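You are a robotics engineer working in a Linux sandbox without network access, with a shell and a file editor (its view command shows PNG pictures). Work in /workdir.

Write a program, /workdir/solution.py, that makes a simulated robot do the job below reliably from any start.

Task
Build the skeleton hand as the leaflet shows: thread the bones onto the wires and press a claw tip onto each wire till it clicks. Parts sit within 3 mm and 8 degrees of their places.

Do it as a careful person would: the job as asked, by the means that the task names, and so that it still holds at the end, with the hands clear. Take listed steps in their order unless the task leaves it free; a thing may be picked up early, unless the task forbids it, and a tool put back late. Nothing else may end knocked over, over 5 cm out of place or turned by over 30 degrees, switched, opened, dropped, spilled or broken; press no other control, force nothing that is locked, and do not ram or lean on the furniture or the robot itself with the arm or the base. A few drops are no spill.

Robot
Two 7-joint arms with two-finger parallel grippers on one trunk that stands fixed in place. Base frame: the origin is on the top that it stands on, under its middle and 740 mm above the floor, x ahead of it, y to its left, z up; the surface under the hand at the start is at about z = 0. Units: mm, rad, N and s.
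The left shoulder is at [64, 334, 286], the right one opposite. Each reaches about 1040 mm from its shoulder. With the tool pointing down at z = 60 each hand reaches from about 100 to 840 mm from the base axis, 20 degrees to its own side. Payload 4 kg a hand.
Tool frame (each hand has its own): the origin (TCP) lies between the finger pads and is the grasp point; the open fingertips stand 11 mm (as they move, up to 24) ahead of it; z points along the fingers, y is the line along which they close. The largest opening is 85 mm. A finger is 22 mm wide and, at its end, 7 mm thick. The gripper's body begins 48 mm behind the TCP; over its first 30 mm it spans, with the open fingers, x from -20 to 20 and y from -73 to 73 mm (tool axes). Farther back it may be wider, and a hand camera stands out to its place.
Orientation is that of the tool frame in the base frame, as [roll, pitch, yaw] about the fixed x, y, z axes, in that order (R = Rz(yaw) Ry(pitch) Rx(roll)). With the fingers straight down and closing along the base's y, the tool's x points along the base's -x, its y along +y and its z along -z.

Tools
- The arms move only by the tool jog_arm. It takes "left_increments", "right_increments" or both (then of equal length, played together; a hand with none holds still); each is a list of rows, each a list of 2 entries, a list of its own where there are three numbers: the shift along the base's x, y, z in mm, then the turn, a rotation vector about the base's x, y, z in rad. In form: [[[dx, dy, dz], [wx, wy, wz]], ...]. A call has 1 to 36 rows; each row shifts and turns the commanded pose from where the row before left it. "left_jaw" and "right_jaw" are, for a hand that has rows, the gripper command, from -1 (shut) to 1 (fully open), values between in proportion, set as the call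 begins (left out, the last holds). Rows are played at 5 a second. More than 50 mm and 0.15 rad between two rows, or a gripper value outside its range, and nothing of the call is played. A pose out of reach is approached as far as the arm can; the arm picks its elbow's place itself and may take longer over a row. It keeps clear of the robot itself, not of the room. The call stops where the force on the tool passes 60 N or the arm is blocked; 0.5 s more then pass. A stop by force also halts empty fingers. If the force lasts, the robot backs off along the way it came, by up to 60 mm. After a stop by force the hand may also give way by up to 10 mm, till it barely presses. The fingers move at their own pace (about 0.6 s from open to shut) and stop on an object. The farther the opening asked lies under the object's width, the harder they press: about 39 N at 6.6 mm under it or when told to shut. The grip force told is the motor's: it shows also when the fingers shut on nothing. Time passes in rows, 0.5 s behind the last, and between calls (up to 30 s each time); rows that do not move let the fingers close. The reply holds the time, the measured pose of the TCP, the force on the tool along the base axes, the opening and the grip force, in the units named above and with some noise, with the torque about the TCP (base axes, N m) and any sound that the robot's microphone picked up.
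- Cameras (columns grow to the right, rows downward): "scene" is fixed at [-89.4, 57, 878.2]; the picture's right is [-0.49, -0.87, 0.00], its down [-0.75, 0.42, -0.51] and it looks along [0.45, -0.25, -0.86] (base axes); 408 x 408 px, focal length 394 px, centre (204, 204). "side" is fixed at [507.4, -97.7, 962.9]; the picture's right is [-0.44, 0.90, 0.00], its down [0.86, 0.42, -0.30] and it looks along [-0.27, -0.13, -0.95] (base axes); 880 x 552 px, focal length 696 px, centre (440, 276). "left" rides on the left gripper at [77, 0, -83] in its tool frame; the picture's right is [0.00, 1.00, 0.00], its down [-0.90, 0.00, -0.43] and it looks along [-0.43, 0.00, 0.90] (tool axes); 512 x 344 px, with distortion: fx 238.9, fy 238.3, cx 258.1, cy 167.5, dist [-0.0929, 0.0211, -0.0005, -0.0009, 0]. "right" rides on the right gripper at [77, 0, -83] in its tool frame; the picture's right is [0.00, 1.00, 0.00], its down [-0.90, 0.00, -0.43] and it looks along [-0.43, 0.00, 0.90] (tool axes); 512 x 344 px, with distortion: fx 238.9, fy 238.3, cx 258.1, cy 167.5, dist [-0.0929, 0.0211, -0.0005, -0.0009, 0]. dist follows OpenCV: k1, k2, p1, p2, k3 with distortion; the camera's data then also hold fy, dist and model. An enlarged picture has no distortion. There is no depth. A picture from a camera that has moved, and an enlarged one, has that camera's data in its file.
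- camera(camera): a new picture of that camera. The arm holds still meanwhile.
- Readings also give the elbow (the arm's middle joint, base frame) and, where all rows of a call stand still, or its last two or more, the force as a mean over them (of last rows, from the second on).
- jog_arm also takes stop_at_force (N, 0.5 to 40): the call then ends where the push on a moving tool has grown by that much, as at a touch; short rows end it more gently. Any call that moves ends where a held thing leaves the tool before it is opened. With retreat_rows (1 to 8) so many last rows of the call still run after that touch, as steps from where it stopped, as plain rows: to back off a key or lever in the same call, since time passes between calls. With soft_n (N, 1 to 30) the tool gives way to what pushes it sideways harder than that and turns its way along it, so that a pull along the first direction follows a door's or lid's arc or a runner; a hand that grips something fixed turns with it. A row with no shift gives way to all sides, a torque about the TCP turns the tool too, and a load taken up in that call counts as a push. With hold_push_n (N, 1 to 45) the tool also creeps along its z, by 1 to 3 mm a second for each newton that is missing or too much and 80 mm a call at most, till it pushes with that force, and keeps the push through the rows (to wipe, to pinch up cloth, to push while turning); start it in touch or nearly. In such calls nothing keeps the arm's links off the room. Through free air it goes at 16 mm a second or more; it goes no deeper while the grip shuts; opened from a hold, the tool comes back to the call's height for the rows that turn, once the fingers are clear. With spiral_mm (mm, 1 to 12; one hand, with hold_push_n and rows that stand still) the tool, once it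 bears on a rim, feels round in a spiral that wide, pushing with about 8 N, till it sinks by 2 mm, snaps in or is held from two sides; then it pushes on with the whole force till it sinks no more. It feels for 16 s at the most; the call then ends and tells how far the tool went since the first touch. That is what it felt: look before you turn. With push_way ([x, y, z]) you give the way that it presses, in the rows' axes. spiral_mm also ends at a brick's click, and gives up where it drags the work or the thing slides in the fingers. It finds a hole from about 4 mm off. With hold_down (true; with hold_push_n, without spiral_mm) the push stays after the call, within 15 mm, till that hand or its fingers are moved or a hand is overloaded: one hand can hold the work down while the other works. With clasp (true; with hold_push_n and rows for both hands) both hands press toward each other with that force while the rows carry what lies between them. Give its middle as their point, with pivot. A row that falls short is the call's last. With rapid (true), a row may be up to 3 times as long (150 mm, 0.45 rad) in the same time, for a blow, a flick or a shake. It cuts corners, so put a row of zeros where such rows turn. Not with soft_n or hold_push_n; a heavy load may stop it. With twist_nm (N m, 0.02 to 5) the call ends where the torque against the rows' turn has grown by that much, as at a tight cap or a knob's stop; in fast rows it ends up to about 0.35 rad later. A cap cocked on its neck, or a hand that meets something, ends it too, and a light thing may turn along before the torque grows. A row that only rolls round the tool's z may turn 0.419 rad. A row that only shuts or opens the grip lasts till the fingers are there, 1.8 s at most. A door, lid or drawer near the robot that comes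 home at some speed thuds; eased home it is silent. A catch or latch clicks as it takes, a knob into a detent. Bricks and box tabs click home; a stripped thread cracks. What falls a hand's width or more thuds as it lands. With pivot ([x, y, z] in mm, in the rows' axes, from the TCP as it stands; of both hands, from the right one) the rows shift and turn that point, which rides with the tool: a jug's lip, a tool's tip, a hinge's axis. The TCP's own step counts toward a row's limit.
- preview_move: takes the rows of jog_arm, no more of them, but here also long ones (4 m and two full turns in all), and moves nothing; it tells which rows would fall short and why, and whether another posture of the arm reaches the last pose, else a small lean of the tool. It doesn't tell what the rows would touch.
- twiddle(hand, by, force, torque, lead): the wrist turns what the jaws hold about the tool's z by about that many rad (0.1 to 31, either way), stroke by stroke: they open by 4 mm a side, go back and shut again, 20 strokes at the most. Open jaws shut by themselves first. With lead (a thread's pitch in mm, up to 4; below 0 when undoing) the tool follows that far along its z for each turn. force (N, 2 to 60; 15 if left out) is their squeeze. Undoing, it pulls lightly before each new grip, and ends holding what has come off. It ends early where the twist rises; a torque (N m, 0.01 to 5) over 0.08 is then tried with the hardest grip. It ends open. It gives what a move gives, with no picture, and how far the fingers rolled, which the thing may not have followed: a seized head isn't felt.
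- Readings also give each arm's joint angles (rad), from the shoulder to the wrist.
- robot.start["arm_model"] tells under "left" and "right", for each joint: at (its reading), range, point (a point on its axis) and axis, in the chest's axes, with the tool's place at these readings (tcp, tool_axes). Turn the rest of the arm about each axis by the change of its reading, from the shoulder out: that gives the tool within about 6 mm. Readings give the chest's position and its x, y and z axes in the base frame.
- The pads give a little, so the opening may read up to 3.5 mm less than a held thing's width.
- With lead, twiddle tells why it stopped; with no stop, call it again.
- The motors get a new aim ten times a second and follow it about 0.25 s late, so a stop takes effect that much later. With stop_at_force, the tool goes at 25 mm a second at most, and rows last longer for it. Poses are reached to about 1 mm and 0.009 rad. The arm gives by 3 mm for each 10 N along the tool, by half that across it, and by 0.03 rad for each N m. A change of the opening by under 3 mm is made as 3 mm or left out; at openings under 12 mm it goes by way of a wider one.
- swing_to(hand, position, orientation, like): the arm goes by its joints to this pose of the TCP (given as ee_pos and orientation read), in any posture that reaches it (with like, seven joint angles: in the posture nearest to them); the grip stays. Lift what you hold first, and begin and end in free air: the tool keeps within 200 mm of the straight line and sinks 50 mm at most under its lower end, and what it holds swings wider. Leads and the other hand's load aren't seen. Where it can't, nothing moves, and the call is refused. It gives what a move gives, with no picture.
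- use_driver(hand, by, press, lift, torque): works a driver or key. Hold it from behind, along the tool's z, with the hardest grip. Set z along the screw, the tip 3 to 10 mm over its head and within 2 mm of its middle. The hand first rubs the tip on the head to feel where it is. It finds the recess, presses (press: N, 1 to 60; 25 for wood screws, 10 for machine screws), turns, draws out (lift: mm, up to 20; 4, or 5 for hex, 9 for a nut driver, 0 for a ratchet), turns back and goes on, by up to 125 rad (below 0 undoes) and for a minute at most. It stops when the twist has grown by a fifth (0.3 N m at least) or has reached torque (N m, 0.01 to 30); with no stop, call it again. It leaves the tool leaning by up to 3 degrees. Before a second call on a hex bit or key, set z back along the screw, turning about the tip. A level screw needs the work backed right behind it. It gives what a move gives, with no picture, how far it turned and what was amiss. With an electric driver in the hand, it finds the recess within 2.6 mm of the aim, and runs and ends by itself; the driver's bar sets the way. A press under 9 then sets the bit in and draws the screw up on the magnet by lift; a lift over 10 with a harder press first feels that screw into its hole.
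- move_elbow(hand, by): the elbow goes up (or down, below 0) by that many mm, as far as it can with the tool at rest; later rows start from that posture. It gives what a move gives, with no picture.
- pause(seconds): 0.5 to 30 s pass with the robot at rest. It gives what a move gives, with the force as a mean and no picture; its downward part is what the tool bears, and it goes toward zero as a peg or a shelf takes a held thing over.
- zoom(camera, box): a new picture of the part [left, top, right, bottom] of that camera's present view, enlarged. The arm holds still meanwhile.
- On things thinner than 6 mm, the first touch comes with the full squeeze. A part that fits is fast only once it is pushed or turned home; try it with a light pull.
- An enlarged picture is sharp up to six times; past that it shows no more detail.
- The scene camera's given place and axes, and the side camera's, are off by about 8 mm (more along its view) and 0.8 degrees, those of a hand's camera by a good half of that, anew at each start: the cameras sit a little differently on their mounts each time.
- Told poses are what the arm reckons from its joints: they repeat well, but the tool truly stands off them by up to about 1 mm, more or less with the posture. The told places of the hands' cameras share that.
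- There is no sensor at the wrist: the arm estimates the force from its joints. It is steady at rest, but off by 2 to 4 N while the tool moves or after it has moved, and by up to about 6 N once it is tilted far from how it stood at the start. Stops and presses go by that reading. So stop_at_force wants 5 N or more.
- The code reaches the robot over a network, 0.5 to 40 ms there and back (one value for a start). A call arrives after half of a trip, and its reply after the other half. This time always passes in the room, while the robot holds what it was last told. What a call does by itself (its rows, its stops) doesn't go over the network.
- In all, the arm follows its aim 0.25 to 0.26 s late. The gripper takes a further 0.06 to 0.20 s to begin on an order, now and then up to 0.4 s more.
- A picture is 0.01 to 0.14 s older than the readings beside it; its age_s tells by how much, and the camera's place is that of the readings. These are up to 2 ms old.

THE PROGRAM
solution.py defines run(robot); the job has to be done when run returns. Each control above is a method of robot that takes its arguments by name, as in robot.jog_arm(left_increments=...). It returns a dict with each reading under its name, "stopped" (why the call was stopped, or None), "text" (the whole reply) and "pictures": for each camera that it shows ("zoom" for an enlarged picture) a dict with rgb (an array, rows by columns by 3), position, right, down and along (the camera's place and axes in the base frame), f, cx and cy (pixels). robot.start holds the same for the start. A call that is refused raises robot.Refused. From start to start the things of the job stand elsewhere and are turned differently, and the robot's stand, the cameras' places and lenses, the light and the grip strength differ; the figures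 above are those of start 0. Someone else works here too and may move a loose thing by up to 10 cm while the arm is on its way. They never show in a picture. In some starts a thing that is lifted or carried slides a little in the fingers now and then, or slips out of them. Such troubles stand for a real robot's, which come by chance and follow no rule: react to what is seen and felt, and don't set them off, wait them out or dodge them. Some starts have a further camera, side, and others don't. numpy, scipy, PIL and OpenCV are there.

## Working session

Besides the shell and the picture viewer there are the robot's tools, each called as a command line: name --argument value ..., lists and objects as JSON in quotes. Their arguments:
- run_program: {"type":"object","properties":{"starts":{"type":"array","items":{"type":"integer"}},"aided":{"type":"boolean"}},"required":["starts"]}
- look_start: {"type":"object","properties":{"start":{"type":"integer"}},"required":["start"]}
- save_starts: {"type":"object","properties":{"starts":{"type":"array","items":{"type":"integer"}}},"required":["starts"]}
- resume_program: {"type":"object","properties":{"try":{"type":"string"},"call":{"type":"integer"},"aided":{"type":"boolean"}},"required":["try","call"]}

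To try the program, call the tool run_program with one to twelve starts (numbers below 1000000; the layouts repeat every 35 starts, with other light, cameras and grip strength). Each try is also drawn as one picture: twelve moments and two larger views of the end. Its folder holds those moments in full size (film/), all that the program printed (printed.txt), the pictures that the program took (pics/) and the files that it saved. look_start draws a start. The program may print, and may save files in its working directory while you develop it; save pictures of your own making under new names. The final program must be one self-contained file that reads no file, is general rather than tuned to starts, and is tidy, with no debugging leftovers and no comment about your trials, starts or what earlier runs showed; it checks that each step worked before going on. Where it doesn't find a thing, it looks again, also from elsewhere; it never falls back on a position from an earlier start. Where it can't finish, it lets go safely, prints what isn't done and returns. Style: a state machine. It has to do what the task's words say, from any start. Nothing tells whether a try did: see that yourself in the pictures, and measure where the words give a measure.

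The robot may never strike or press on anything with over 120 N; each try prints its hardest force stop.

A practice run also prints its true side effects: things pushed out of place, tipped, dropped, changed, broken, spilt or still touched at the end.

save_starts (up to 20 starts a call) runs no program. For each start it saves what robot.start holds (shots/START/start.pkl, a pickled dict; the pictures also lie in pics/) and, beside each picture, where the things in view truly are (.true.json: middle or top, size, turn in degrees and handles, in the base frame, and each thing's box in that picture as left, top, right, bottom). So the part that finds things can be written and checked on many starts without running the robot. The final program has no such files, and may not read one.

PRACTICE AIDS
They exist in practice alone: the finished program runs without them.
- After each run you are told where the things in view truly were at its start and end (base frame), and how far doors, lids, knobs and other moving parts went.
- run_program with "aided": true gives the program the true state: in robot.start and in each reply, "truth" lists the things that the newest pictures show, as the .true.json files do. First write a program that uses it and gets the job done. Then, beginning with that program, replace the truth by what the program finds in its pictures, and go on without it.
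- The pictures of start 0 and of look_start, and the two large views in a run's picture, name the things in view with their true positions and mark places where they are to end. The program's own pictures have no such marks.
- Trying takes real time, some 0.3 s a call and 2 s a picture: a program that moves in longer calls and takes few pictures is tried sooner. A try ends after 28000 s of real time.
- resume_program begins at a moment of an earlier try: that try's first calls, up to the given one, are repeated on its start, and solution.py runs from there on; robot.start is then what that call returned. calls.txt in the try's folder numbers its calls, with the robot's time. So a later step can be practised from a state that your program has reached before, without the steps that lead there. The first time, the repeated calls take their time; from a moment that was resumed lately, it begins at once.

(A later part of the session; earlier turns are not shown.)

```bash
cd /workdir && cat src/a_geometry.py src/b_room.py src/c_driver.py
```

```text
"""Builds the skeleton hand: threads the bones onto the wires and clicks a claw onto each.

Lengths are in mm and angles in rad; places are in the base frame unless said otherwise.
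"""
import collections
import itertools

import cv2
import numpy as np
from scipy import ndimage
from scipy.optimize import least_squares
from scipy.spatial.transform import Rotation

HANDS = ("right", "left")
UP, LEVEL = np.array([0.0, 0.0, 1.0]), np.array([1.0, 1.0, 0.0])


# ------------------------------------------------------------------ geometry

def unit(v):
    return v / np.maximum(np.linalg.norm(v, axis=-1, keepdims=True), 1e-9)


def dot(a, b):
    return (a * b).sum(-1)


def heading(bearing, elevation=0.0):
    bearing, elevation = np.broadcast_arrays(bearing, elevation)
    level = np.cos(elevation)
    return np.stack([level * np.cos(bearing), level * np.sin(bearing), np.sin(elevation)], -1)


def azimuth(direction):
    return np.arctan2(direction[..., 1], direction[..., 0])


def turn(rotation_vector):
    return Rotation.from_rotvec(rotation_vector).as_matrix()


def turn_between(start, end):
    return Rotation.from_matrix(end @ np.swapaxes(start, -1, -2)).as_rotvec()


def tool_axes(yaw, tilt=0.0):
    """The tool pointing down, closing level across `yaw`, its back leaning toward `yaw` by `tilt`."""
    yaw, tilt = np.broadcast_arrays(yaw, tilt)
    return np.stack([-heading(yaw, -tilt), heading(yaw + np.pi / 2), -heading(yaw, np.pi / 2 - tilt)], -1)


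def circle(count):
    return np.arange(count) * 2 * np.pi / count


def segment_distance(points, a, b):
    share = np.clip(dot(points - a, b - a) / dot(b - a, b - a), 0, 1)
    return np.linalg.norm(points - a - share[..., None] * (b - a), axis=-1)


def lattice(*axes):
    return np.stack(np.meshgrid(*axes, indexing="ij"), -1).reshape(-1, len(axes))


def disc(radius):
    size = 2 * int(np.ceil(radius)) + 1
    return cv2.getStructuringElement(cv2.MORPH_ELLIPSE, (size, size))


# ------------------------------------------------------------------ the robot's body

CAMERA_PLACE = np.array([77.0, 0.0, -83.0])
PAD_HALF_WIDTH = 11.0
PAD_LENGTH = 37.5
LINK_RADIUS = 50.0
PARKED = np.array([0.8, 0.0, 0.0, 0.6, 0.0, 0.6, 0.0])
TRUNK = [((0, 0, 0), (0, 0, 60), 55), ((55, 0, 95), (-90, 0, 95), 32),
         ((10, 0, 100), (-160, 0, 850), 28), ((-130, -60, 900), (-130, 60, 900), 85)]
HAND_BALLS = np.array([(0, 0, 0, 30), (0, 32, -65, 38), (0, -32, -65, 38), (-20, 0, -105, 42), (83, 0, -102, 24),
                       (50, 18, -160, 34), (50, -18, -160, 34), (0, 0, -160, 46), (0, 0, -230, 48),
                       (0, 0, -310, 55)], float)


def fingertip(opening):
    """How far the fingertips stand ahead of the TCP."""
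    return np.sqrt(57.5 ** 2 - (opening / 2 - 5.4) ** 2) - 33.0


def finger_boxes(opening):
    """The two fingers as boxes (least corner, greatest corner) in the tool frame."""
    tip, half = fingertip(opening), opening / 2
    boxes = []
    for width, thickness, back, front in ((PAD_HALF_WIDTH, 7.5, 8, 0), (PAD_HALF_WIDTH, 14, PAD_LENGTH, 8),
                                          (13.5, 25, 46, 30), (19.5, 33, 66, 44)):
        boxes.append(((-width, half, tip - back), (width, half + thickness, tip - front)))
        boxes.append(((-width, -half - thickness, tip - back), (width, -half, tip - front)))
    return np.array(boxes)


BODY_BOXES = np.array([((-20, -68, -95), (20, 68, -48)), ((-56, -17, -122), (-30, 17, -87)),
                       ((38, -16, -121), (102, 16, -83)), ((0, -46, -175), (80, 46, -145))], float)


def box_skin(low, high, step):
    points = lattice(*[np.linspace(a, b, int(np.ceil((b - a) / step)) + 1) for a, b in zip(low, high)])
    return points[(np.isclose(points, low) | np.isclose(points, high)).any(1)]


def finger_skin(opening):
    """Points on the fingers, for one opening or for each of several."""
    opening = np.asarray(opening, float)[..., None, None]
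    return FINGER_SKIN + (opening - 20) / 2 * np.sign(FINGER_SKIN) * (0, 1, 0) + (fingertip(opening) - PAD_FRONT) * UP


PAD_FRONT = float(fingertip(20))
FINGER_SKIN = np.vstack([box_skin(*box, 5.5 if i < 4 else 10) for i, box in enumerate(finger_boxes(20))])
BODY_SKIN = np.vstack([box_skin(*box, 17) for box in BODY_BOXES]
                      + [(38 if z > -130 else 46) * heading(circle(14)) + z * UP for z in range(-80, -260, -22)])


class Arm:
    """The kinematics of one arm."""

    def __init__(self, name, start):
        model = start["arm_model"][name]
        axes, chest = np.array(start["chest axes"]).T, np.array(start["chest position"])
        self.name = name
        self.rest = np.array(model["at"])
        self.low, self.high = np.array(model["range"]).T
        self.points = np.array(model["point"]) @ axes.T + chest
        self.axes = unit(np.array(model["axis"]) @ axes.T)
        self.tcp = axes @ model["tcp"] + chest
        self.tool = Rotation.from_matrix(axes @ np.array(model["tool_axes"]).T).as_matrix()
        tcp, tool, points, axes = (x[0] for x in self.forward(np.zeros(7)))
        self.upright_tool = tool
        self.signs = np.sign(axes[:, 1] + axes[:, 2])
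        self.shoulder = np.r_[points[0, :2], points[1, 2]]
        self.upper, self.fore = points[3, 2] - points[1, 2], points[5, 2] - points[3, 2]
        self.hand_length, self.offset = tcp[2] - points[5, 2], points[5, 1] - points[0, 1]

    def forward(self, q):
        """TCP, tool axes, joint places and joint axes for each row of joint angles."""
        q = np.atleast_2d(q)
        rotation, shift = np.tile(np.eye(3), (len(q), 1, 1)), np.zeros((len(q), 3))
        points, axes = np.empty((2, len(q), 7, 3))
        for j in range(7):
            points[:, j], axes[:, j] = rotation @ self.points[j] + shift, rotation @ self.axes[j]
            rotation = rotation @ turn((q[:, j, None] - self.rest[j]) * self.axes[j])
            shift = points[:, j] - rotation @ self.points[j]
        return rotation @ self.tcp + shift, rotation @ self.tool, points, axes

    def inverse(self, tcp, tool):
        """Elbow-up joint angles for each pose, and how far they stay from limits and singular postures."""
        x, y, z = (tcp - self.hand_length * tool[:, :, 2] - self.shoulder).T
        out = np.sqrt(np.maximum(x * x + y * y - self.offset ** 2, 1))
        q1 = np.arctan2(y, x) - np.arctan2(self.offset, out)
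        cosine = (out * out + z * z - self.upper ** 2 - self.fore ** 2) / (2 * self.upper * self.fore)
        q4 = np.arccos(np.clip(cosine, -1, 1))
        q2 = np.arctan2(out, z) - np.arctan2(self.fore * np.sin(q4), self.upper + self.fore * np.cos(q4))
        forearm = turn(q1[:, None] * UP) @ turn((q2 + q4)[:, None] * [0, 1, 0])
        wrist = np.swapaxes(forearm, 1, 2) @ tool @ self.upright_tool.T
        q5 = np.arctan2(wrist[:, 1, 2], wrist[:, 0, 2])
        q6 = np.arccos(np.clip(wrist[:, 2, 2], -1, 1))
        q7 = np.arctan2(wrist[:, 2, 1], -wrist[:, 2, 0])
        slack = np.min([2.3 - abs(q1), 2.0 - abs(q2), 2 * (2.48 - q4), q4 - 0.4, 2.7 - abs(q5), q6 - 0.2, 1.98 - q6,
                        2.92 - abs(q7), (out - 120) / 200], axis=0)
        return np.c_[q1, q2, 0 * q1, q4, q5, q6, q7] * self.signs, slack

    def posture(self, tcp, tool):
        return self.inverse(tcp[None], tool[None])[0][0]

    def follow(self, q, tcp, tool):
        """The joint angles nearest to q that reach the pose, or None."""
        for _ in range(15):
            place, axes, points, joints = (x[0] for x in self.forward(q))
            error = np.r_[(tcp - place) / 300, turn_between(axes, tool)]
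            if np.linalg.norm(error) < 0.002:
                return q
            jacobian = np.c_[np.cross(joints, place - points) / 300, joints].T
            step = jacobian.T @ np.linalg.solve(jacobian @ jacobian.T + 1e-3 * np.eye(6), error)
            q = np.clip(q + step * min(1, 0.3 / abs(step).max()), self.low + 0.02, self.high - 0.02)
        return None

    def capsules(self, q):
        """The arm as (end, end, radius)."""
        tcp, tool, points, _ = (x[0] for x in self.forward(q))
        camera = tcp + tool @ (60, 0, -130)
        return [(self.shoulder * LEVEL, self.shoulder, LINK_RADIUS), (self.shoulder, points[3], LINK_RADIUS + 5),
                (points[3], points[5], LINK_RADIUS), (points[5], tcp - 110 * tool[:, 2], LINK_RADIUS),
                (tcp - 60 * tool[:, 2], tcp - 20 * tool[:, 2], 65), (camera, camera + 1, 55)]


# ------------------------------------------------------------------ room to move

CELL = 2.0
MAP_CORNER = np.array([-500.0, -900.0])
MAP_SHAPE = (652, 900)
MAP_X, MAP_Y = np.meshgrid(*[MAP_CORNER[i] + CELL * (np.arange(MAP_SHAPE[i]) + 0.5) for i in (0, 1)], indexing="ij")


def cells(points, cell=CELL):
    index = ((points[..., :2] - MAP_CORNER) / cell).astype(int)
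    return tuple(np.clip(index[..., i], 0, int(MAP_SHAPE[i] * CELL / cell) - 1) for i in (0, 1))


def raise_disc(heights, centre, radius, top):
    low, high = cells(np.asarray(centre)[:2] - radius), cells(np.asarray(centre)[:2] + radius)
    window = slice(low[0], high[0] + 1), slice(low[1], high[1] + 1)
    inside = np.hypot(MAP_X[window] - centre[0], MAP_Y[window] - centre[1]) <= radius
    heights[window] = np.where(inside, np.maximum(heights[window], top), heights[window])


class Room:
    """What one arm has to keep clear of: a height map, the walls ahead and to the right, and the rest of the robot."""

    def __init__(self, arm, heights, walls, capsules, shunned):
        self.arm, self.heights, self.walls, self.shunned = arm, heights, walls, shunned
        self.capsules = [(np.array(a, float), np.array(b, float), r) for a, b, r in capsules + TRUNK]
        self.layers = {}

    def layer(self, reach):
        """The height map widened by `reach`, with its cell size."""
        if reach not in self.layers:
            pool = 4 if reach > 30 else 1
            heights = self.heights.reshape(MAP_SHAPE[0] // pool, pool, -1, pool).max((1, 3))
            self.layers[reach] = cv2.dilate(heights, disc(reach / CELL / pool)), CELL * pool
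        return self.layers[reach]

    def above(self, points, reach):
        heights, cell = self.layer(reach)
        return (points[..., 2] - heights[cells(points, cell)]).min(-1)

    def gaps(self, q, opening, spare=0, load=None):
        """At each posture: the hand's gap over the map (widened by `spare`), and a row of all other gaps."""
        tcp, tool, joints, _ = self.arm.forward(q)

        def placed(points):
            return tcp[:, None] + points @ np.swapaxes(tool, 1, 2)

        fingers = finger_skin(opening) if load is None else np.vstack([finger_skin(opening), load])
        hand = np.minimum(self.above(placed(fingers), 2 + spare) - 0.3, self.above(placed(BODY_SKIN), 8 + spare) - 5)
        elbow, wrist = joints[:, 3, None], joints[:, 5, None]
        forearm = elbow + np.linspace(0, 1, 6)[:, None] * (wrist - elbow)
        balls = np.concatenate([placed(HAND_BALLS[:, :3]), forearm], 1)
        radii = np.r_[HAND_BALLS[:, 3], np.full(6, LINK_RADIUS)]
        own = segment_distance(balls[:, :len(HAND_BALLS) - 1], self.arm.shoulder, elbow) - HAND_BALLS[:-1, 3]
        others = [self.above(balls[:, -8:], 64) - 65, own.min(1) - LINK_RADIUS - 12,
                  (self.walls[0] - balls[..., 0] - radii).min(1) - 15,
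                  (balls[..., 1] - self.walls[1] - radii).min(1) - 15]
        others += [(segment_distance(balls, a, b) - radii).min(1) - radius - 12 for a, b, radius in self.capsules]
        return hand, np.transpose(others)

    def ease(self, tcp, tool, opening, rise=0.0, spare=0):
        """How well each pose can be taken, coming straight down from `rise` above it; below zero if it can't."""
        tcp, tool = np.reshape(tcp, (-1, 3)), np.reshape(tool, (-1, 3, 3))
        tcp, tool = tcp + 0 * tool[:, 0], tool + 0 * tcp[:, None]
        (low, slack), (high, high_slack) = self.arm.inverse(tcp, tool), self.arm.inverse(tcp + rise * UP, tool)
        slack = np.min([slack, high_slack, 1.5 - abs(high - low).max(1)], axis=0)
        opening = np.broadcast_to(opening, slack.shape)
        for q in (low, high) if rise else (low,):
            for posture in self.shunned:
                slack[abs(q - posture).max(1) < 0.17] = -1
            open_ = np.flatnonzero(slack > 0)
            for chunk in (open_[i:i + 400] for i in range(0, len(open_), 400)):
                hand, others = self.gaps(q[chunk], opening[chunk], spare)
                least = others.min(1)
                slack[chunk] = np.where(np.minimum(hand, least) < 0, -1, np.minimum(slack[chunk], 0.06 + least / 70))
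        return slack


# ------------------------------------------------------------------ moving the arms

ROW_SHIFT, ROW_TURN, MOST_ROWS = 47.0, 0.142, 36
BERTHS = (24, 10, 2)
WAYPOINTS = np.array([(swivel, shoulder, 0, elbow, 0, wrist)
                      for shoulder, elbow, wrist in ((0.05, 1.65, 1.4), (-0.25, 1.55, 1.75), (-0.1, 0.7, 0.9))
                      for swivel in (0.4, -0.4, 0.9, -0.9, 0.0, -1.3, 1.3)])
STILL = [[0.0, 0.0, 0.0], [0.0, 0.0, 0.0]]


class Trouble(Exception):
    """A step went otherwise than planned."""


class Slip(Trouble):
    """The held part has left the fingers."""


class Driver:
    """Moves the arms and keeps their latest readings."""

    def __init__(self, robot):
        self.robot, self.state = robot, robot.start
        self.arms = {hand: Arm(hand, robot.start) for hand in HANDS}
        self.heard = ""

    def pose(self, hand):
        return (np.array(self.state[hand + "_ee_pos"], float),
                Rotation.from_euler("xyz", self.state[hand + "_orientation"]).as_matrix())

    def joints(self, hand):
        return np.array(self.state[hand + "_joint angles"], float)

    def opening(self, hand):
        return float(self.state[hand + "_gripper_width"])

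    def push(self, hand):
        return float(self.state[hand + "_wrist_force"][2])

    def is_at(self, hand, tcp, tool, within=6.0):
        place, axes = self.pose(hand)
        return np.linalg.norm(place - tcp) < within and np.linalg.norm(turn_between(axes, tool)) < within / 120

    def has_heard_click(self):
        return "snap" in self.heard or "click" in self.heard

    def note(self, reply):
        """Takes over the readings of a move; tells whether it ended at a touch that was asked for."""
        self.state = reply
        self.heard += " ".join(line for line in reply["text"].splitlines() if line.startswith("heard"))
        stop = reply["stopped"]
        if stop and "as was asked" not in stop:
            raise Slip(stop) if "left the tool" in stop else Trouble(stop)
        return bool(stop)

    def play(self, hand, rows, opening=None, **options):
        if opening is not None:
            options[hand + "_jaw"] = float(np.clip(opening / 42.5 - 1, -1, 1))
        for part in np.array_split(np.array(rows, float), -(-len(rows) // MOST_ROWS)):
            if self.note(self.robot.jog_arm(**{hand + "_increments": part.tolist()}, **options)):
                return True
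        return False

    def jaws(self, hand, opening):
        self.play(hand, [STILL], opening)
        return self.opening(hand)

    def line(self, hand, tcp, tool=None, step=ROW_SHIFT, **options):
        """Goes straight to a pose; tells whether a touch ended the move."""
        place, axes = self.pose(hand)
        shift, twist = tcp - place, np.zeros(3) if tool is None else turn_between(axes, tool)
        count = int(max(np.linalg.norm(shift) / step, np.linalg.norm(twist) / ROW_TURN)) + 1
        return self.play(hand, [[shift / count, twist / count]] * count, **options)

    def lift(self, hand, by, **options):
        return self.line(hand, self.pose(hand)[0] + by * UP, **options)

    def settle(self, hand, tcp, tool):
        """Trims the pose until its reading agrees closely."""
        for _ in range(3):
            if self.is_at(hand, tcp, tool, 0.6):
                break
            self.line(hand, tcp, tool)

    def swing(self, hand, q):
        tcp, tool = (x[0] for x in self.arms[hand].forward(q)[:2])
        try:
            self.note(self.robot.swing_to(hand=hand, position=tcp.tolist(), like=q.tolist(),
                                          orientation=Rotation.from_matrix(tool).as_euler("xyz").tolist()))
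        except self.robot.Refused:
            pass

    @staticmethod
    def climb(arm, q, height, level):
        """Postures that lead from q straight up to a height, with the tool set upright on the way if `level`."""
        tcp, tool = (x[0] for x in arm.forward(q)[:2])
        rise = max(0.0, height - tcp[2])
        twist = turn_between(tool, tool_axes(np.arctan2(-tool[0, 1], tool[1, 1]))) * level
        postures = [q]
        for share in np.linspace(0, 1, 2 + int(rise / 60 + np.linalg.norm(twist) / 0.3))[1:]:
            postures.append(arm.follow(postures[-1], tcp + share * rise * UP, turn(share * twist) @ tool))
            if postures[-1] is None:
                return None
        return postures

    @staticmethod
    def dense(postures):
        steps = [np.linspace(a, b, 2 + int(abs(b - a).max() / 0.025))[1:] for a, b in zip(postures, postures[1:])]
        return np.vstack([postures[:1]] + steps)

    def route(self, room, goal, opening, load, berth):
        """The legs up, over and down to a posture that give the room a berth, or None."""
        arm, start = room.arm, self.joints(room.arm.name)

        def is_clear(leg, spare):
            hand, others = room.gaps(leg, opening, spare, load)
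            return hand.min() >= (0.6 * spare if spare else min(hand[0] - 1, 0)) and (others >= least).all()

        def way_up(q, height):
            for level in (0, 1):
                postures = self.climb(arm, q, height, level)
                if postures and is_clear(self.dense(postures), 0) and is_clear(postures[-1], berth):
                    return self.dense(postures)
            return None

        least = room.gaps(np.array([start, goal]), opening)[1].min(0, initial=0) - 8
        ends = []
        for height in (0, 115, 170, 230, 280, 340, 400):
            up, down = way_up(start, height), way_up(goal, height)
            if up is not None and down is not None:
                ends.append((up, down))
                over = self.dense([up[-1], down[-1]])
                if is_clear(over, berth):
                    return up, over, down[::-1]
        for up, down in ends:
            for waypoint in WAYPOINTS * arm.signs[:6]:
                over = self.dense([up[-1], np.r_[waypoint, up[-1, 6]], np.r_[waypoint, down[-1, 6]], down[-1]])
                if is_clear(over, berth):
                    return up, over, down[::-1]
        return None

    def leg_rows(self, hand, leg):
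        tcp, tool = self.arms[hand].forward(leg)[:2]
        effort = np.maximum(np.linalg.norm(np.diff(tcp, axis=0), axis=1) / ROW_SHIFT,
                            np.linalg.norm(turn_between(tool[:-1], tool[1:]), axis=1) / ROW_TURN)
        spent = np.r_[0, np.cumsum(effort)]
        if spent[-1] < 0.02:
            return []
        marks = np.linspace(0, spent[-1], 2 + int(spent[-1]))
        tcp, tool = self.arms[hand].forward(np.array([np.interp(marks, spent, joint) for joint in leg.T]).T)[:2]
        return list(np.stack([np.diff(tcp, axis=0), turn_between(tool[:-1], tool[1:])], 1)) + [STILL]

    def go(self, room, goal, opening=None, load=None):
        """Brings the arm to a posture by a clear route."""
        hand = room.arm.name
        tcp, tool, joints, _ = (x[0] for x in room.arm.forward(goal))
        for attempt in range(3):
            widest = max(opening or 0, self.opening(hand))
            legs = next(filter(None, (self.route(room, goal, widest, load, berth) for berth in BERTHS)), None)
            if legs is None:
                raise Trouble("there is no clear way for the arm")
            up, over, down = (self.leg_rows(hand, leg) for leg in legs)
            if attempt == 0:
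                self.play(hand, (up + over + down)[:-1] or [STILL], opening)
            else:
                self.play(hand, up or [STILL])
                self.swing(hand, legs[1][-1])
                if self.is_at(hand, *(x[0] for x in room.arm.forward(legs[1][-1])[:2]), 12):
                    self.play(hand, down or [STILL])
            elbow = room.arm.forward(self.joints(hand))[2][0, 3]
            if self.is_at(hand, tcp, tool, 10) and (attempt or np.linalg.norm(elbow - joints[3]) < 130):
                return
        raise Trouble("the arm does not get there")

    def travel(self, room, tcp, tool, opening=None, load=None):
        """Brings the tool to a pose; where that fails, the posture is shunned from then on."""
        goal = room.arm.posture(tcp, tool)
        try:
            self.go(room, goal, opening, load)
        except Trouble as trouble:
            if not isinstance(trouble, Slip):
                room.shunned.append(goal)
            raise
```

```bash
cd /workdir && cat src/h_job.py
```

```text
# ------------------------------------------------------------------ the job

SURVEY_POSES = ((350, -260, 350, 1.9, 0.2), (300, -80, 370, 1.9, 0.5), (330, -80, 350, 3.1, -0.05),
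                (410, -200, 360, 3.1, 0.35), (360, -240, 350, -2.0, 0.1), (330, -40, 360, -1.2, 0.3),
                (340, -150, 380, -0.3, 0.0), (380, -230, 370, -0.9, 0.45))
STEPS = [(kind, wire) for kind in KINDS for wire in np.argsort(KNUCKLE_TOPS).tolist() if kind in LEAFLET_STACKS[wire]]
GRIPPER_THROAT = 48.0
SEARCH_RADIUS = 135.0
TOUCH, HELD_PUSH, HARDEST_PUSH = 7.0, 20.0, 47.0
PRESS_STEP, OUTWARD_GIVE = 4.0, 2.0
MOST_TROUBLES, MOST_SURVEYS, MOST_SEARCHES, MOST_FAILURES, MOST_PRESSES = 40, 12, 40, 10, 6


class Builder:
    """The state machine. Each state is a method that gives the next state, or None at the end."""

    def __init__(self, robot):
        self.robot, self.driver = robot, Driver(robot)
        self.eyes = {hand: Eye(robot.start["pictures"][hand]) for hand in HANDS}
        self.bench = Bench(self.driver.arms)
        self.stacks = [()] * len(FINGERS)
        self.hand = HANDS[0]
        self.loads = dict.fromkeys(HANDS)
        self.part = self.grip = self.mounting = self.lost_at = None
        self.at_wire = False
        self.troubles = self.surveys = self.searches = self.fruitless = self.misses = self.presses = 0

    def run(self):
        state = self.rise
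        while state:
            try:
                state = state()
            except (Trouble, self.robot.Refused) as trouble:
                print(f"{state.__name__}: {trouble}")
                self.troubles += 1
                if self.troubles <= MOST_TROUBLES:
                    state = self.recover
                else:
                    state = None if state == self.finish else self.finish
        self.report()

    # -------------------------------------------------------------- helpers

    @property
    def steps_left(self):
        return [(kind, wire) for kind, wire in STEPS if kind not in self.stacks[wire]]

    @property
    def kind(self):
        return self.steps_left[0][0]

    @property
    def wire(self):
        return self.steps_left[0][1]

    @property
    def pose(self):
        return self.driver.pose(self.hand)

    @property
    def held(self):
        """The part in the working hand, reckoned from its tool."""
        return self.loads[self.hand]

    def room(self, heights=None):
        heights = self.bench.heights() if heights is None else heights
        return self.bench.room(self.hand, heights, self.driver.joints(HANDS[self.hand == HANDS[0]]))

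    def travel(self, tcp, tool, opening=None, heights=None):
        load = self.held and self.held.skin()[::7]
        self.driver.travel(self.room(heights), tcp, tool, None if self.held else opening, load)

    def park(self):
        arm = self.driver.arms[self.hand]
        if not self.driver.is_at(self.hand, *(x[0] for x in arm.forward(PARKED * arm.signs)[:2]), 25):
            self.driver.go(self.room(), PARKED * arm.signs, load=self.held and self.held.skin()[::7])

    def take_turn(self, hand):
        """Makes one hand the working one, with the other parked."""
        self.hand = HANDS[hand == HANDS[0]]
        self.park()
        self.hand = hand

    def zoom(self, box):
        picture = self.robot.zoom(camera=self.hand, box=box)["pictures"]["zoom"]
        return View(self.eyes[self.hand], picture, *self.pose, self.driver.opening(self.hand))

    def look(self, point, width):
        return self.zoom(self.eyes[self.hand].box(*self.pose, point, width))

    def look_round(self, target, aside, above, width, count=2, opening=CLEAR_OPENING, posture=None, but=None):
        views, posture = [], self.driver.joints(self.hand) if posture is None else posture
        for tcp, tool in self.bench.viewpoints(self.hand, target, aside, above, count, opening, posture, but):
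            self.travel(tcp, tool, opening)
            views.append(self.look(target, width))
        return views

    def holds(self, kind):
        opening = self.driver.opening(self.hand)
        if self.grip.purpose in ("span", "shift", "pinch"):
            return opening > 3
        return abs(opening - 2 * kind.radius + 0.7) < 2.3

    def refit_held(self, view, play):
        """Finds the held part anew in a view."""
        part = self.held.carried(view.tcp, view.tool)
        part.fit([view], np.array(play), (3, 2, 1.2, 0.8, 0.8), frame=view.tool)
        self.loads[self.hand] = part.seen_from(view.tcp, view.tool)

    def release(self):
        self.loads[self.hand] = None
        self.driver.jaws(self.hand, max(CLEAR_OPENING, self.driver.opening(self.hand) + 12))

    def place_for_held(self, purposes):
        """The pose in which to set the held part down, for the first purpose that has one; or None."""
        poses = (self.bench.setting_down(self.hand, self.part, self.held, purpose, self.wire) for purpose in purposes)
        return next(filter(None, poses), None)

    def lower(self, tcp, tool):
        """Goes down to a pose, exactly and with care; tells whether nothing was in the way."""
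        if not self.driver.line(self.hand, tcp + 4 * UP, tool, step=5, stop_at_force=TOUCH):
            self.driver.settle(self.hand, tcp + 4 * UP, tool)
            self.driver.line(self.hand, tcp, tool, step=2.5, stop_at_force=TOUCH)
        return self.pose[0][2] < tcp[2] + 2.5

    # -------------------------------------------------------------- looking the bench over

    def rise(self):
        for hand in HANDS:
            x, y, z = self.driver.pose(hand)[0]
            self.driver.line(hand, np.array([min(x, 420), y, max(z, 360)]))
        return self.survey

    def survey_views(self):
        """Pictures from several poses of the working hand; other poses after each fruitless survey."""
        side, groups = 1 if self.hand == "right" else -1, []
        shift = 90 * heading(2.4 * self.fruitless - 4) * bool(self.fruitless)
        width, height = self.eyes[self.hand].size.tolist()
        for x, y, z, yaw, tilt in SURVEY_POSES:
            tcp = np.array([x, side * y + 30 * (1 - side), z]) + shift * (0.5, side, 0)
            tool = tool_axes(side * yaw + 0.5 * self.fruitless, tilt)
            if self.room().ease(tcp, tool, 20)[0] > 0:
                self.travel(tcp, tool, 20)
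                groups.append([self.zoom([left, top, left + width // 2, top + height // 2])
                               for top in (0, height // 2) for left in (0, width // 2)])
        return groups

    def finger_views(self):
        views = []
        for opening in (60, 20):
            self.driver.jaws(self.hand, opening)
            views.append(self.look(self.pose[0], 68))
        return views

    def take_stock(self, found, kept=()):
        """Enters newly found parts, with the failures of those that were known at their places."""
        for part in found:
            part.failures = max([old.failures for old in self.bench.parts if np.linalg.norm(old.place - part.place) < 45
                                 and old.kind is part.kind and old not in kept] + [0])
        self.bench.parts = list(kept) + found

    def survey(self):
        """Looks over the whole bench with both hands."""
        bench, groups, clouds, worker = self.bench, [], [], self.hand
        self.surveys += 1
        if self.surveys > MOST_SURVEYS or self.fruitless > 4:
            return self.finish
        for hand in sorted(HANDS, key=lambda hand: (hand == worker) == bool(self.loads[worker])):
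            self.take_turn(hand)
            views = self.survey_views()
            groups += views
            if bench.leaflets is None:
                clouds.append(calibrate(self.eyes[hand], views, self.finger_views()))
        if clouds:
            bench.leaflets = find_leaflets(groups, np.vstack(clouds))
            bench.walls = find_walls(groups, bench.leaflets)
        views = [view for group in groups for view in group]
        votes = Votes(views, *bench.bounds, bench.leaflets)
        palm = find_palm(votes, views, self.stacks)
        if palm is None:
            self.fruitless += 1
            return self.survey
        parts = find_parts(votes, views, palm, [])
        bench.boards, bench.clutter = find_clutter(groups, parts + [palm], bench.leaflets)
        bench.palm = palm
        self.take_stock(parts)
        for part in parts:
            part.adopt(bench.rested(part))
        return self.check if self.at_wire else self.choose

    def search(self):
        """Looks over the surroundings of a place where a part has gone missing."""
        bench, middle, self.lost_at = self.bench, self.lost_at * LEVEL, None
        self.searches += 1
        if self.searches > MOST_SEARCHES:
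            return self.finish
        views = self.look_round(middle, 110, 335, 2.4 * SEARCH_RADIUS, 4, 20, but=bench.palm)
        low, high = (np.clip(middle[:2] + side * (SEARCH_RADIUS + 25), *bench.bounds) for side in (-1, 1))
        votes = Votes(views, low, high, bench.leaflets)
        kept = [part for part in bench.parts if np.linalg.norm(part.place - middle) > SEARCH_RADIUS - 20]
        self.take_stock([bench.rested(part) for part in find_parts(votes, views, bench.palm, kept)], kept)
        wanted = collections.Counter(kind for kind, _ in self.steps_left)
        return self.survey if wanted - collections.Counter(part.kind for part in bench.parts) else self.choose

    # -------------------------------------------------------------- taking a part

    def options(self):
        """The ways to take a part for the next step, best first; with other hands and purposes after failures."""
        bench = self.bench

        def handiness(hand):
            best = max((mounting.merit for mounting in bench.mountings(hand, self.wire)), default=-9)
            return best + 0.15 * (hand == self.hand)

        def order(option):
            clutter, purpose, part, rank = option
            is_due = purpose == "nudge" and part.fumbles > 1 and not part.stands
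            return not clutter, part.failures // 3, not is_due, rank * (part.failures >= 4)

        hands = sorted(HANDS, key=handiness, reverse=True)
        parts = [part for part in bench.parts if part.kind is self.kind and part.failures < MOST_FAILURES]
        parts.sort(key=lambda part: (int(part.failures), -part.failures, np.linalg.norm(part.place - bench.palm.place)))
        options = itertools.product((True, False), PURPOSES, parts, (0, 1))
        for clutter, purpose, part, rank in sorted(options, key=order):
            yield hands[(rank + int(part.failures) // 2) % 2], part, purpose, clutter

    def choose(self):
        """Picks the part, the hand and the grip for the next step."""
        if self.held:
            return self.carry
        if not self.steps_left:
            return self.finish
        for hand, part, purpose, clutter in self.options():
            grip = self.bench.grip(hand, part, purpose, self.wire, clutter=clutter)
            if grip:
                self.part, self.grip, self.lost_at = part, grip, part.place
                self.take_turn(hand)
                return self.inspect
        self.fruitless += 1
        self.bench.shunned = {hand: [] for hand in HANDS}
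        return self.survey

    def inspect(self):
        """Looks at the chosen part from near by, and settles the grip."""
        part, bench = self.part, self.bench
        posture = self.driver.arms[self.hand].posture(self.grip.tcp, self.grip.tool)
        views = self.look_round(part.place, 55, 215, 85, 2, self.grip.opening, posture, part)
        others = bench.near(part.place, part)
        part.refind(views, np.array([6, 6, 3, 0.2, 0.2, 0.2]), 7 * heading(circle(5)), others)
        rested = bench.rested(part).fit(views, np.array([3, 3, 0, 0, 0, 0.2]), (3, 2, 1.2, 0.8), others)
        if agreement(rested, views, others) > agreement(part, views, others) - 0.07:
            part.adopt(rested)
        if agreement(part, views, others, 40) < 0.7 - 0.04 * part.failures:
            part.failures += 0.5
            return self.search
        for clutter in (True, False):
            grip = bench.grip(self.hand, part, self.grip.purpose, self.wire, posture, clutter)
            if grip:
                self.grip = grip
                return self.pick
        part.failures += 0.5
        return self.choose

    def pick(self):
        """Takes the chosen part, after a last look at it."""
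        part, (hand, tcp, tool, opening, purpose, _), driver = self.part, self.grip, self.driver
        self.travel(tcp + HOVER * UP, tool, opening, self.bench.heights(clutter=False))
        others, before = self.bench.near(part.place, part), part.place
        view = self.look(part.place, 75)
        part.fit([view], np.array([1.3, 1.3, 0.5, 0.02, 0.02, 0.02]), (2.5, 1.5, 1, 0.8), others)
        likeness, shift = part.likeness(view, others), part.place - before
        if likeness is None or likeness > 0.55 - 0.05 * part.failures and np.linalg.norm(shift) < 4:
            driver.line(hand, tcp + shift + HOVER * UP, tool)
            if self.lower(tcp + shift, tool):
                if purpose == "nudge":
                    return self.nudge
                driver.jaws(hand, 0)
                if self.holds(part.kind):
                    self.loads[hand], self.misses = part.gripped(*self.pose), 0
                    self.bench.parts.remove(part)
                    driver.lift(hand, HOVER, step=25)
                    return self.carry
                driver.jaws(hand, opening)
            driver.line(hand, tcp + shift + HOVER * UP, step=25)
            part.fumbles += 1
        part.failures += 1
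        return self.choose

    def nudge(self):
        """Pushes the chosen part out of its tight place."""
        start = self.pose[0]
        self.driver.line(self.hand, start + self.grip.stroke, step=4, stop_at_force=2 * TOUCH)
        self.part.place = self.lost_at = self.part.place + self.pose[0] - start
        self.part.failures += 1
        self.driver.lift(self.hand, HOVER, step=25)
        return self.search

    def carry(self):
        """Decides where the held part goes, and by another way over the wire after each miss."""
        tilt = righting_tilt(self.held.axes[:, 2])
        mountings = [m for m in self.bench.mountings(self.hand, self.wire) if abs(m.tilt - tilt) < 0.18]
        if not mountings or self.misses > 4 or self.grip.purpose == "span":
            return self.set_down
        self.mounting = mountings[min(2 * max(self.misses - 1, 0), len(mountings) - 1)]
        return self.aim

    def set_down(self):
        """Stands the held part on a free place, or lays it there handily."""
        for again in (False, True):
            pose = self.place_for_held(SETTINGS_DOWN[self.grip.purpose])
            if pose is None:
                raise Trouble("there is no free place for the part")
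            if not self.driver.is_at(self.hand, pose[0] + HOVER * UP, pose[1], 8):
                self.travel(pose[0] + HOVER * UP, pose[1])
            if not again:
                self.refit_held(self.look(self.held.carried(*self.pose).place, 60), (1.5, 0.4, 1.5, 0.02, 0.08, 0.02))
        if not self.lower(pose[0] - 0.3 * UP, pose[1]) and self.pose[0][2] > pose[0][2] + 6 and not self.misses:
            self.misses += 1
            self.driver.lift(self.hand, HOVER, step=25)
            return self.survey
        part = self.bench.rested(self.held.carried(*self.pose))
        part.failures = self.part.failures + 0.3
        self.bench.parts.append(part)
        self.release()
        self.driver.lift(self.hand, HOVER, step=25)
        return self.choose

    # -------------------------------------------------------------- putting a part on its wire

    def refit_palm(self, views):
        """Finds the palm anew in some views; tells whether it is there."""
        palm = Palm(self.bench.palm.place, self.bench.palm.yaw, self.stacks)
        palm.fit(views, np.array([6, 6, 1.5, 0.003, 0.003, 0.06]), (7, 4, 2, 1.2, 0.8, 0.8))
        scores = [score for score in (palm.likeness(view) for view in views) if score is not None]
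        if min(scores, default=0) < 0.55:
            return False
        self.bench.palm = palm
        return True

    def look_ahead(self):
        """A view of the held part and of what lies ahead of it."""
        tcp, tool = self.pose
        return self.look(tcp + tool @ (0, 0, 32), 100)

    def over_wire(self, height):
        """The pose that holds the part upright on the wire's line, its foot so high over the wire's tip."""
        lean = np.cross(self.mounting.tool @ self.held.axes[:, 2], UP)
        tool = turn(lean * ramp(np.linalg.norm(lean), 0.02, 0.05)) @ self.mounting.tool
        foot = self.held.place - self.held.kind.foot * self.held.axes[:, 2]
        return self.bench.palm.tip(self.wire) + height * UP - tool @ foot, tool

    def over_palm(self):
        return self.over_wire(self.bench.clear_height() + 14 - self.bench.palm.tip(self.wire)[2])

    def palm_stays(self, view):
        palm = Palm(self.bench.palm.place, self.bench.palm.yaw, self.stacks)
        before = palm.tip(self.wire)
        self.held.carried(view.tcp, view.tool).paint(view, view.free, (IVORY, DARK), 0)
        palm.fit([view], np.array([4, 4, 0.01, 0, 0, 0.04]), (4, 2, 1.2))
        return np.linalg.norm(palm.tip(self.wire) - before) < 2.5 and (palm.likeness(view) or 1) > 0.45

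    def aim(self):
        """Finds the wire and the held part in the same pictures, and lines them up."""
        driver, views, (tcp, tool) = self.driver, [], self.over_palm()
        places = [tcp + side * tool[:, 1] for side in self.mounting.sides]
        places.sort(key=lambda place: np.linalg.norm(place - self.pose[0]))
        self.travel(places[0], tool)
        for place in places:
            if views:
                driver.line(self.hand, place, tool)
            views.append(self.look_ahead())
            self.refit_held(views[-1], (2, 0.4, 1.5, 0.015, 0.04, 0.015))
        for view in views:
            self.held.carried(view.tcp, view.tool).paint(view, view.free, (IVORY, DARK), 0)
        if not self.refit_palm(views):
            self.misses += 1
            return self.survey
        if abs(righting_tilt(self.held.axes[:, 2]) - self.mounting.tilt) > 0.22:
            return self.carry
        driver.line(self.hand, *self.over_palm())
        driver.line(self.hand, *self.over_wire(7), step=5, stop_at_force=TOUCH)
        view, before = self.look_ahead(), self.held.place
        self.refit_held(view, (1, 0.3, 1, 0.005, 0.02, 0.005))
        if np.linalg.norm(self.held.place - before) > 1.2 or not self.palm_stays(view):
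            return self.back_off
        self.held.place = (self.held.place + before) / 2
        driver.settle(self.hand, *self.over_wire(5))
        self.at_wire, self.presses, driver.heard = True, 0, ""
        return self.push_on if self.kind is CLAW else self.thread

    def back_off(self):
        """Draws the held part up from the wire, for another try."""
        self.misses += 1
        self.driver.lift(self.hand, self.over_palm()[0][2] - self.pose[0][2], step=15)
        self.at_wire = False
        return self.carry

    def depth_on_wire(self):
        return self.bench.palm.tip(self.wire)[2] - self.held.carried(*self.pose).bottom()

    def ease_off(self):
        if self.driver.push(self.hand) > 5:
            self.driver.lift(self.hand, 0.3 * self.driver.push(self.hand))

    def leave_wire(self):
        top = max(self.bench.palm.tip(self.wire)[2] + 30, self.bench.palm.seat(self.wire)[2] + self.kind.length + 15)
        self.release()
        self.driver.lift(self.hand, top + PAD_FRONT - self.pose[0][2], step=25)
        return self.check

    def thread(self):
        """Lowers the held bone over the wire, and lets go of it once it is well on."""
        driver, palm = self.driver, self.bench.palm
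        bare_wire = palm.tip(self.wire)[2] - palm.seat(self.wire)[2]
        deepest = min(bare_wire - 1.5, GRIPPER_THROAT - 5 + self.held.place[2] + self.kind.foot)
        tcp, tool = self.over_wire(0)
        depths = np.linspace(LEAST_DEPTH, deepest, 8)
        clear = self.room(self.bench.heights_round(self.wire)).ease(tcp - depths[:, None] * UP, tool, CLEAR_OPENING) > 0
        depth = depths[clear].max(initial=LEAST_DEPTH)
        if not driver.line(self.hand, *self.over_wire(-7), step=2, stop_at_force=TOUCH):
            driver.line(self.hand, *self.over_wire(-depth), step=5, stop_at_force=TOUCH + 3)
        self.ease_off()
        return self.leave_wire() if self.depth_on_wire() > 10 and self.palm_stays(self.look_ahead()) else self.back_off

    def push_on(self):
        """Sets the held claw tip on the wire and pushes it down."""
        driver = self.driver
        driver.line(self.hand, *self.over_wire(-CLAW_DEPTH - 2), step=1.3, stop_at_force=TOUCH)
        if self.depth_on_wire() < 1.5:
            return self.back_off
        tcp, tool = self.over_wire(-CLAW_DEPTH - 11)
        inward = unit((driver.arms[self.hand].shoulder - tcp) * LEVEL)
        driver.line(self.hand, tcp + OUTWARD_GIVE * inward, tool, step=1.6, stop_at_force=HELD_PUSH)
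        self.ease_off()
        return self.leave_wire()

    def press(self):
        """Sets the shut fingertips on the claw's point, guides it over the wire and presses till it clicks."""
        driver, tool, point = self.driver, self.mounting.tool, self.part.world(CLAW.head * UP)
        self.presses += 1
        had_clicked, touch = driver.has_heard_click(), point - fingertip(0) * tool[:, 2]
        self.travel(touch + 30 * UP, tool, 0, heights_of(self.part, self.bench.heights()))
        driver.line(self.hand, touch + 9 * UP, tool)
        driver.settle(self.hand, touch + 9 * UP, tool)
        if driver.line(self.hand, touch - 14 * UP, tool, step=1.3, stop_at_force=TOUCH):
            goal = self.pose[0] + self.bench.palm.tip(self.wire) - point
            driver.lift(self.hand, -PRESS_STEP)
            for _ in range(14):
                tcp, axes = self.pose
                shift = 0.7 * (goal - tcp) * LEVEL - PRESS_STEP * UP
                driver.play(self.hand, [[shift / 2, turn_between(axes, tool) / 4]] * 2)
                push = driver.push(self.hand)
                if driver.has_heard_click() and (not had_clicked or push > 22) or push > HARDEST_PUSH:
                    break
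        driver.lift(self.hand, 0.6 * driver.push(self.hand) + 35, step=8)
        return self.check

    def check(self):
        """Looks from the side whether the part is on its wire."""
        kind, wire, bench, stacks = self.kind, self.wire, self.bench, self.stacks
        bare = bench.palm
        bench.palm = bare.bearing(wire, kind)
        try:
            views = self.look_round(bare.seat(wire), 135, 165, 120, but=bench.palm)
        finally:
            bench.palm = bare
        self.stacks = bare.bearing(wire, kind).stacks
        found = self.refit_palm(views)
        part = Part(kind, bench.palm.seat(wire) - kind.head * UP, UP)
        bare = Palm(bench.palm.place, bench.palm.yaw, stacks)
        is_on = found and max(fills(part, bare, view) for view in views) > 0.55
        seat = part.place[2]
        proud = part.fit(views, np.array([1, 1, 5, 0.05, 0.05, 0]), (7, 4, 2, 1.2, 0.8), [bare]).place[2] - seat
        signs_of_home = [self.driver.has_heard_click(), proud < 1.8 and part.axis[2] > np.cos(0.07), self.presses > 1]
        if is_on and (kind is not CLAW or np.count_nonzero(signs_of_home) > 1):
            self.at_wire, self.fruitless = False, 0
            return self.choose
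        self.stacks, bench.palm, self.part = stacks, bare, part
        if is_on:
            return self.press if self.presses < MOST_PRESSES else self.finish
        self.at_wire, self.lost_at = not found, bare.seat(wire)
        return self.search if found else self.survey

    # -------------------------------------------------------------- trouble, and the end

    def recover(self):
        """Gets the hand clear, and finds out how things stand."""
        if self.held and not self.holds(self.held.kind):
            self.loads[self.hand], self.lost_at = None, self.pose[0]
        if self.pose[0][2] < 250:
            if not self.held and self.driver.opening(self.hand) < CLEAR_OPENING:
                self.driver.jaws(self.hand, CLEAR_OPENING)
            self.driver.lift(self.hand, min(250 - self.pose[0][2], 130), step=25)
        if self.held:
            self.at_wire, self.misses = False, self.misses + 1
            return self.carry
        if self.at_wire:
            return self.check
        if self.part:
            self.part.failures += 1
        return self.survey if self.lost_at is None else self.search

    def finish(self):
        """Lets go of what is held, and takes both hands clear."""
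        pose = self.held and self.place_for_held(["leave"])
        if pose:
            self.travel(pose[0] + HOVER * UP, pose[1])
            self.lower(*pose)
            self.release()
            self.driver.lift(self.hand, HOVER, step=25)
        self.take_turn(self.hand)
        self.park()

    def report(self):
        for kind, wire in self.steps_left:
            print(f"Not done: the {kind.name} of the {FINGERS[wire]}.")
        if not self.steps_left:
            print("The hand is built.")


def run(robot):
    Builder(robot).run()
```

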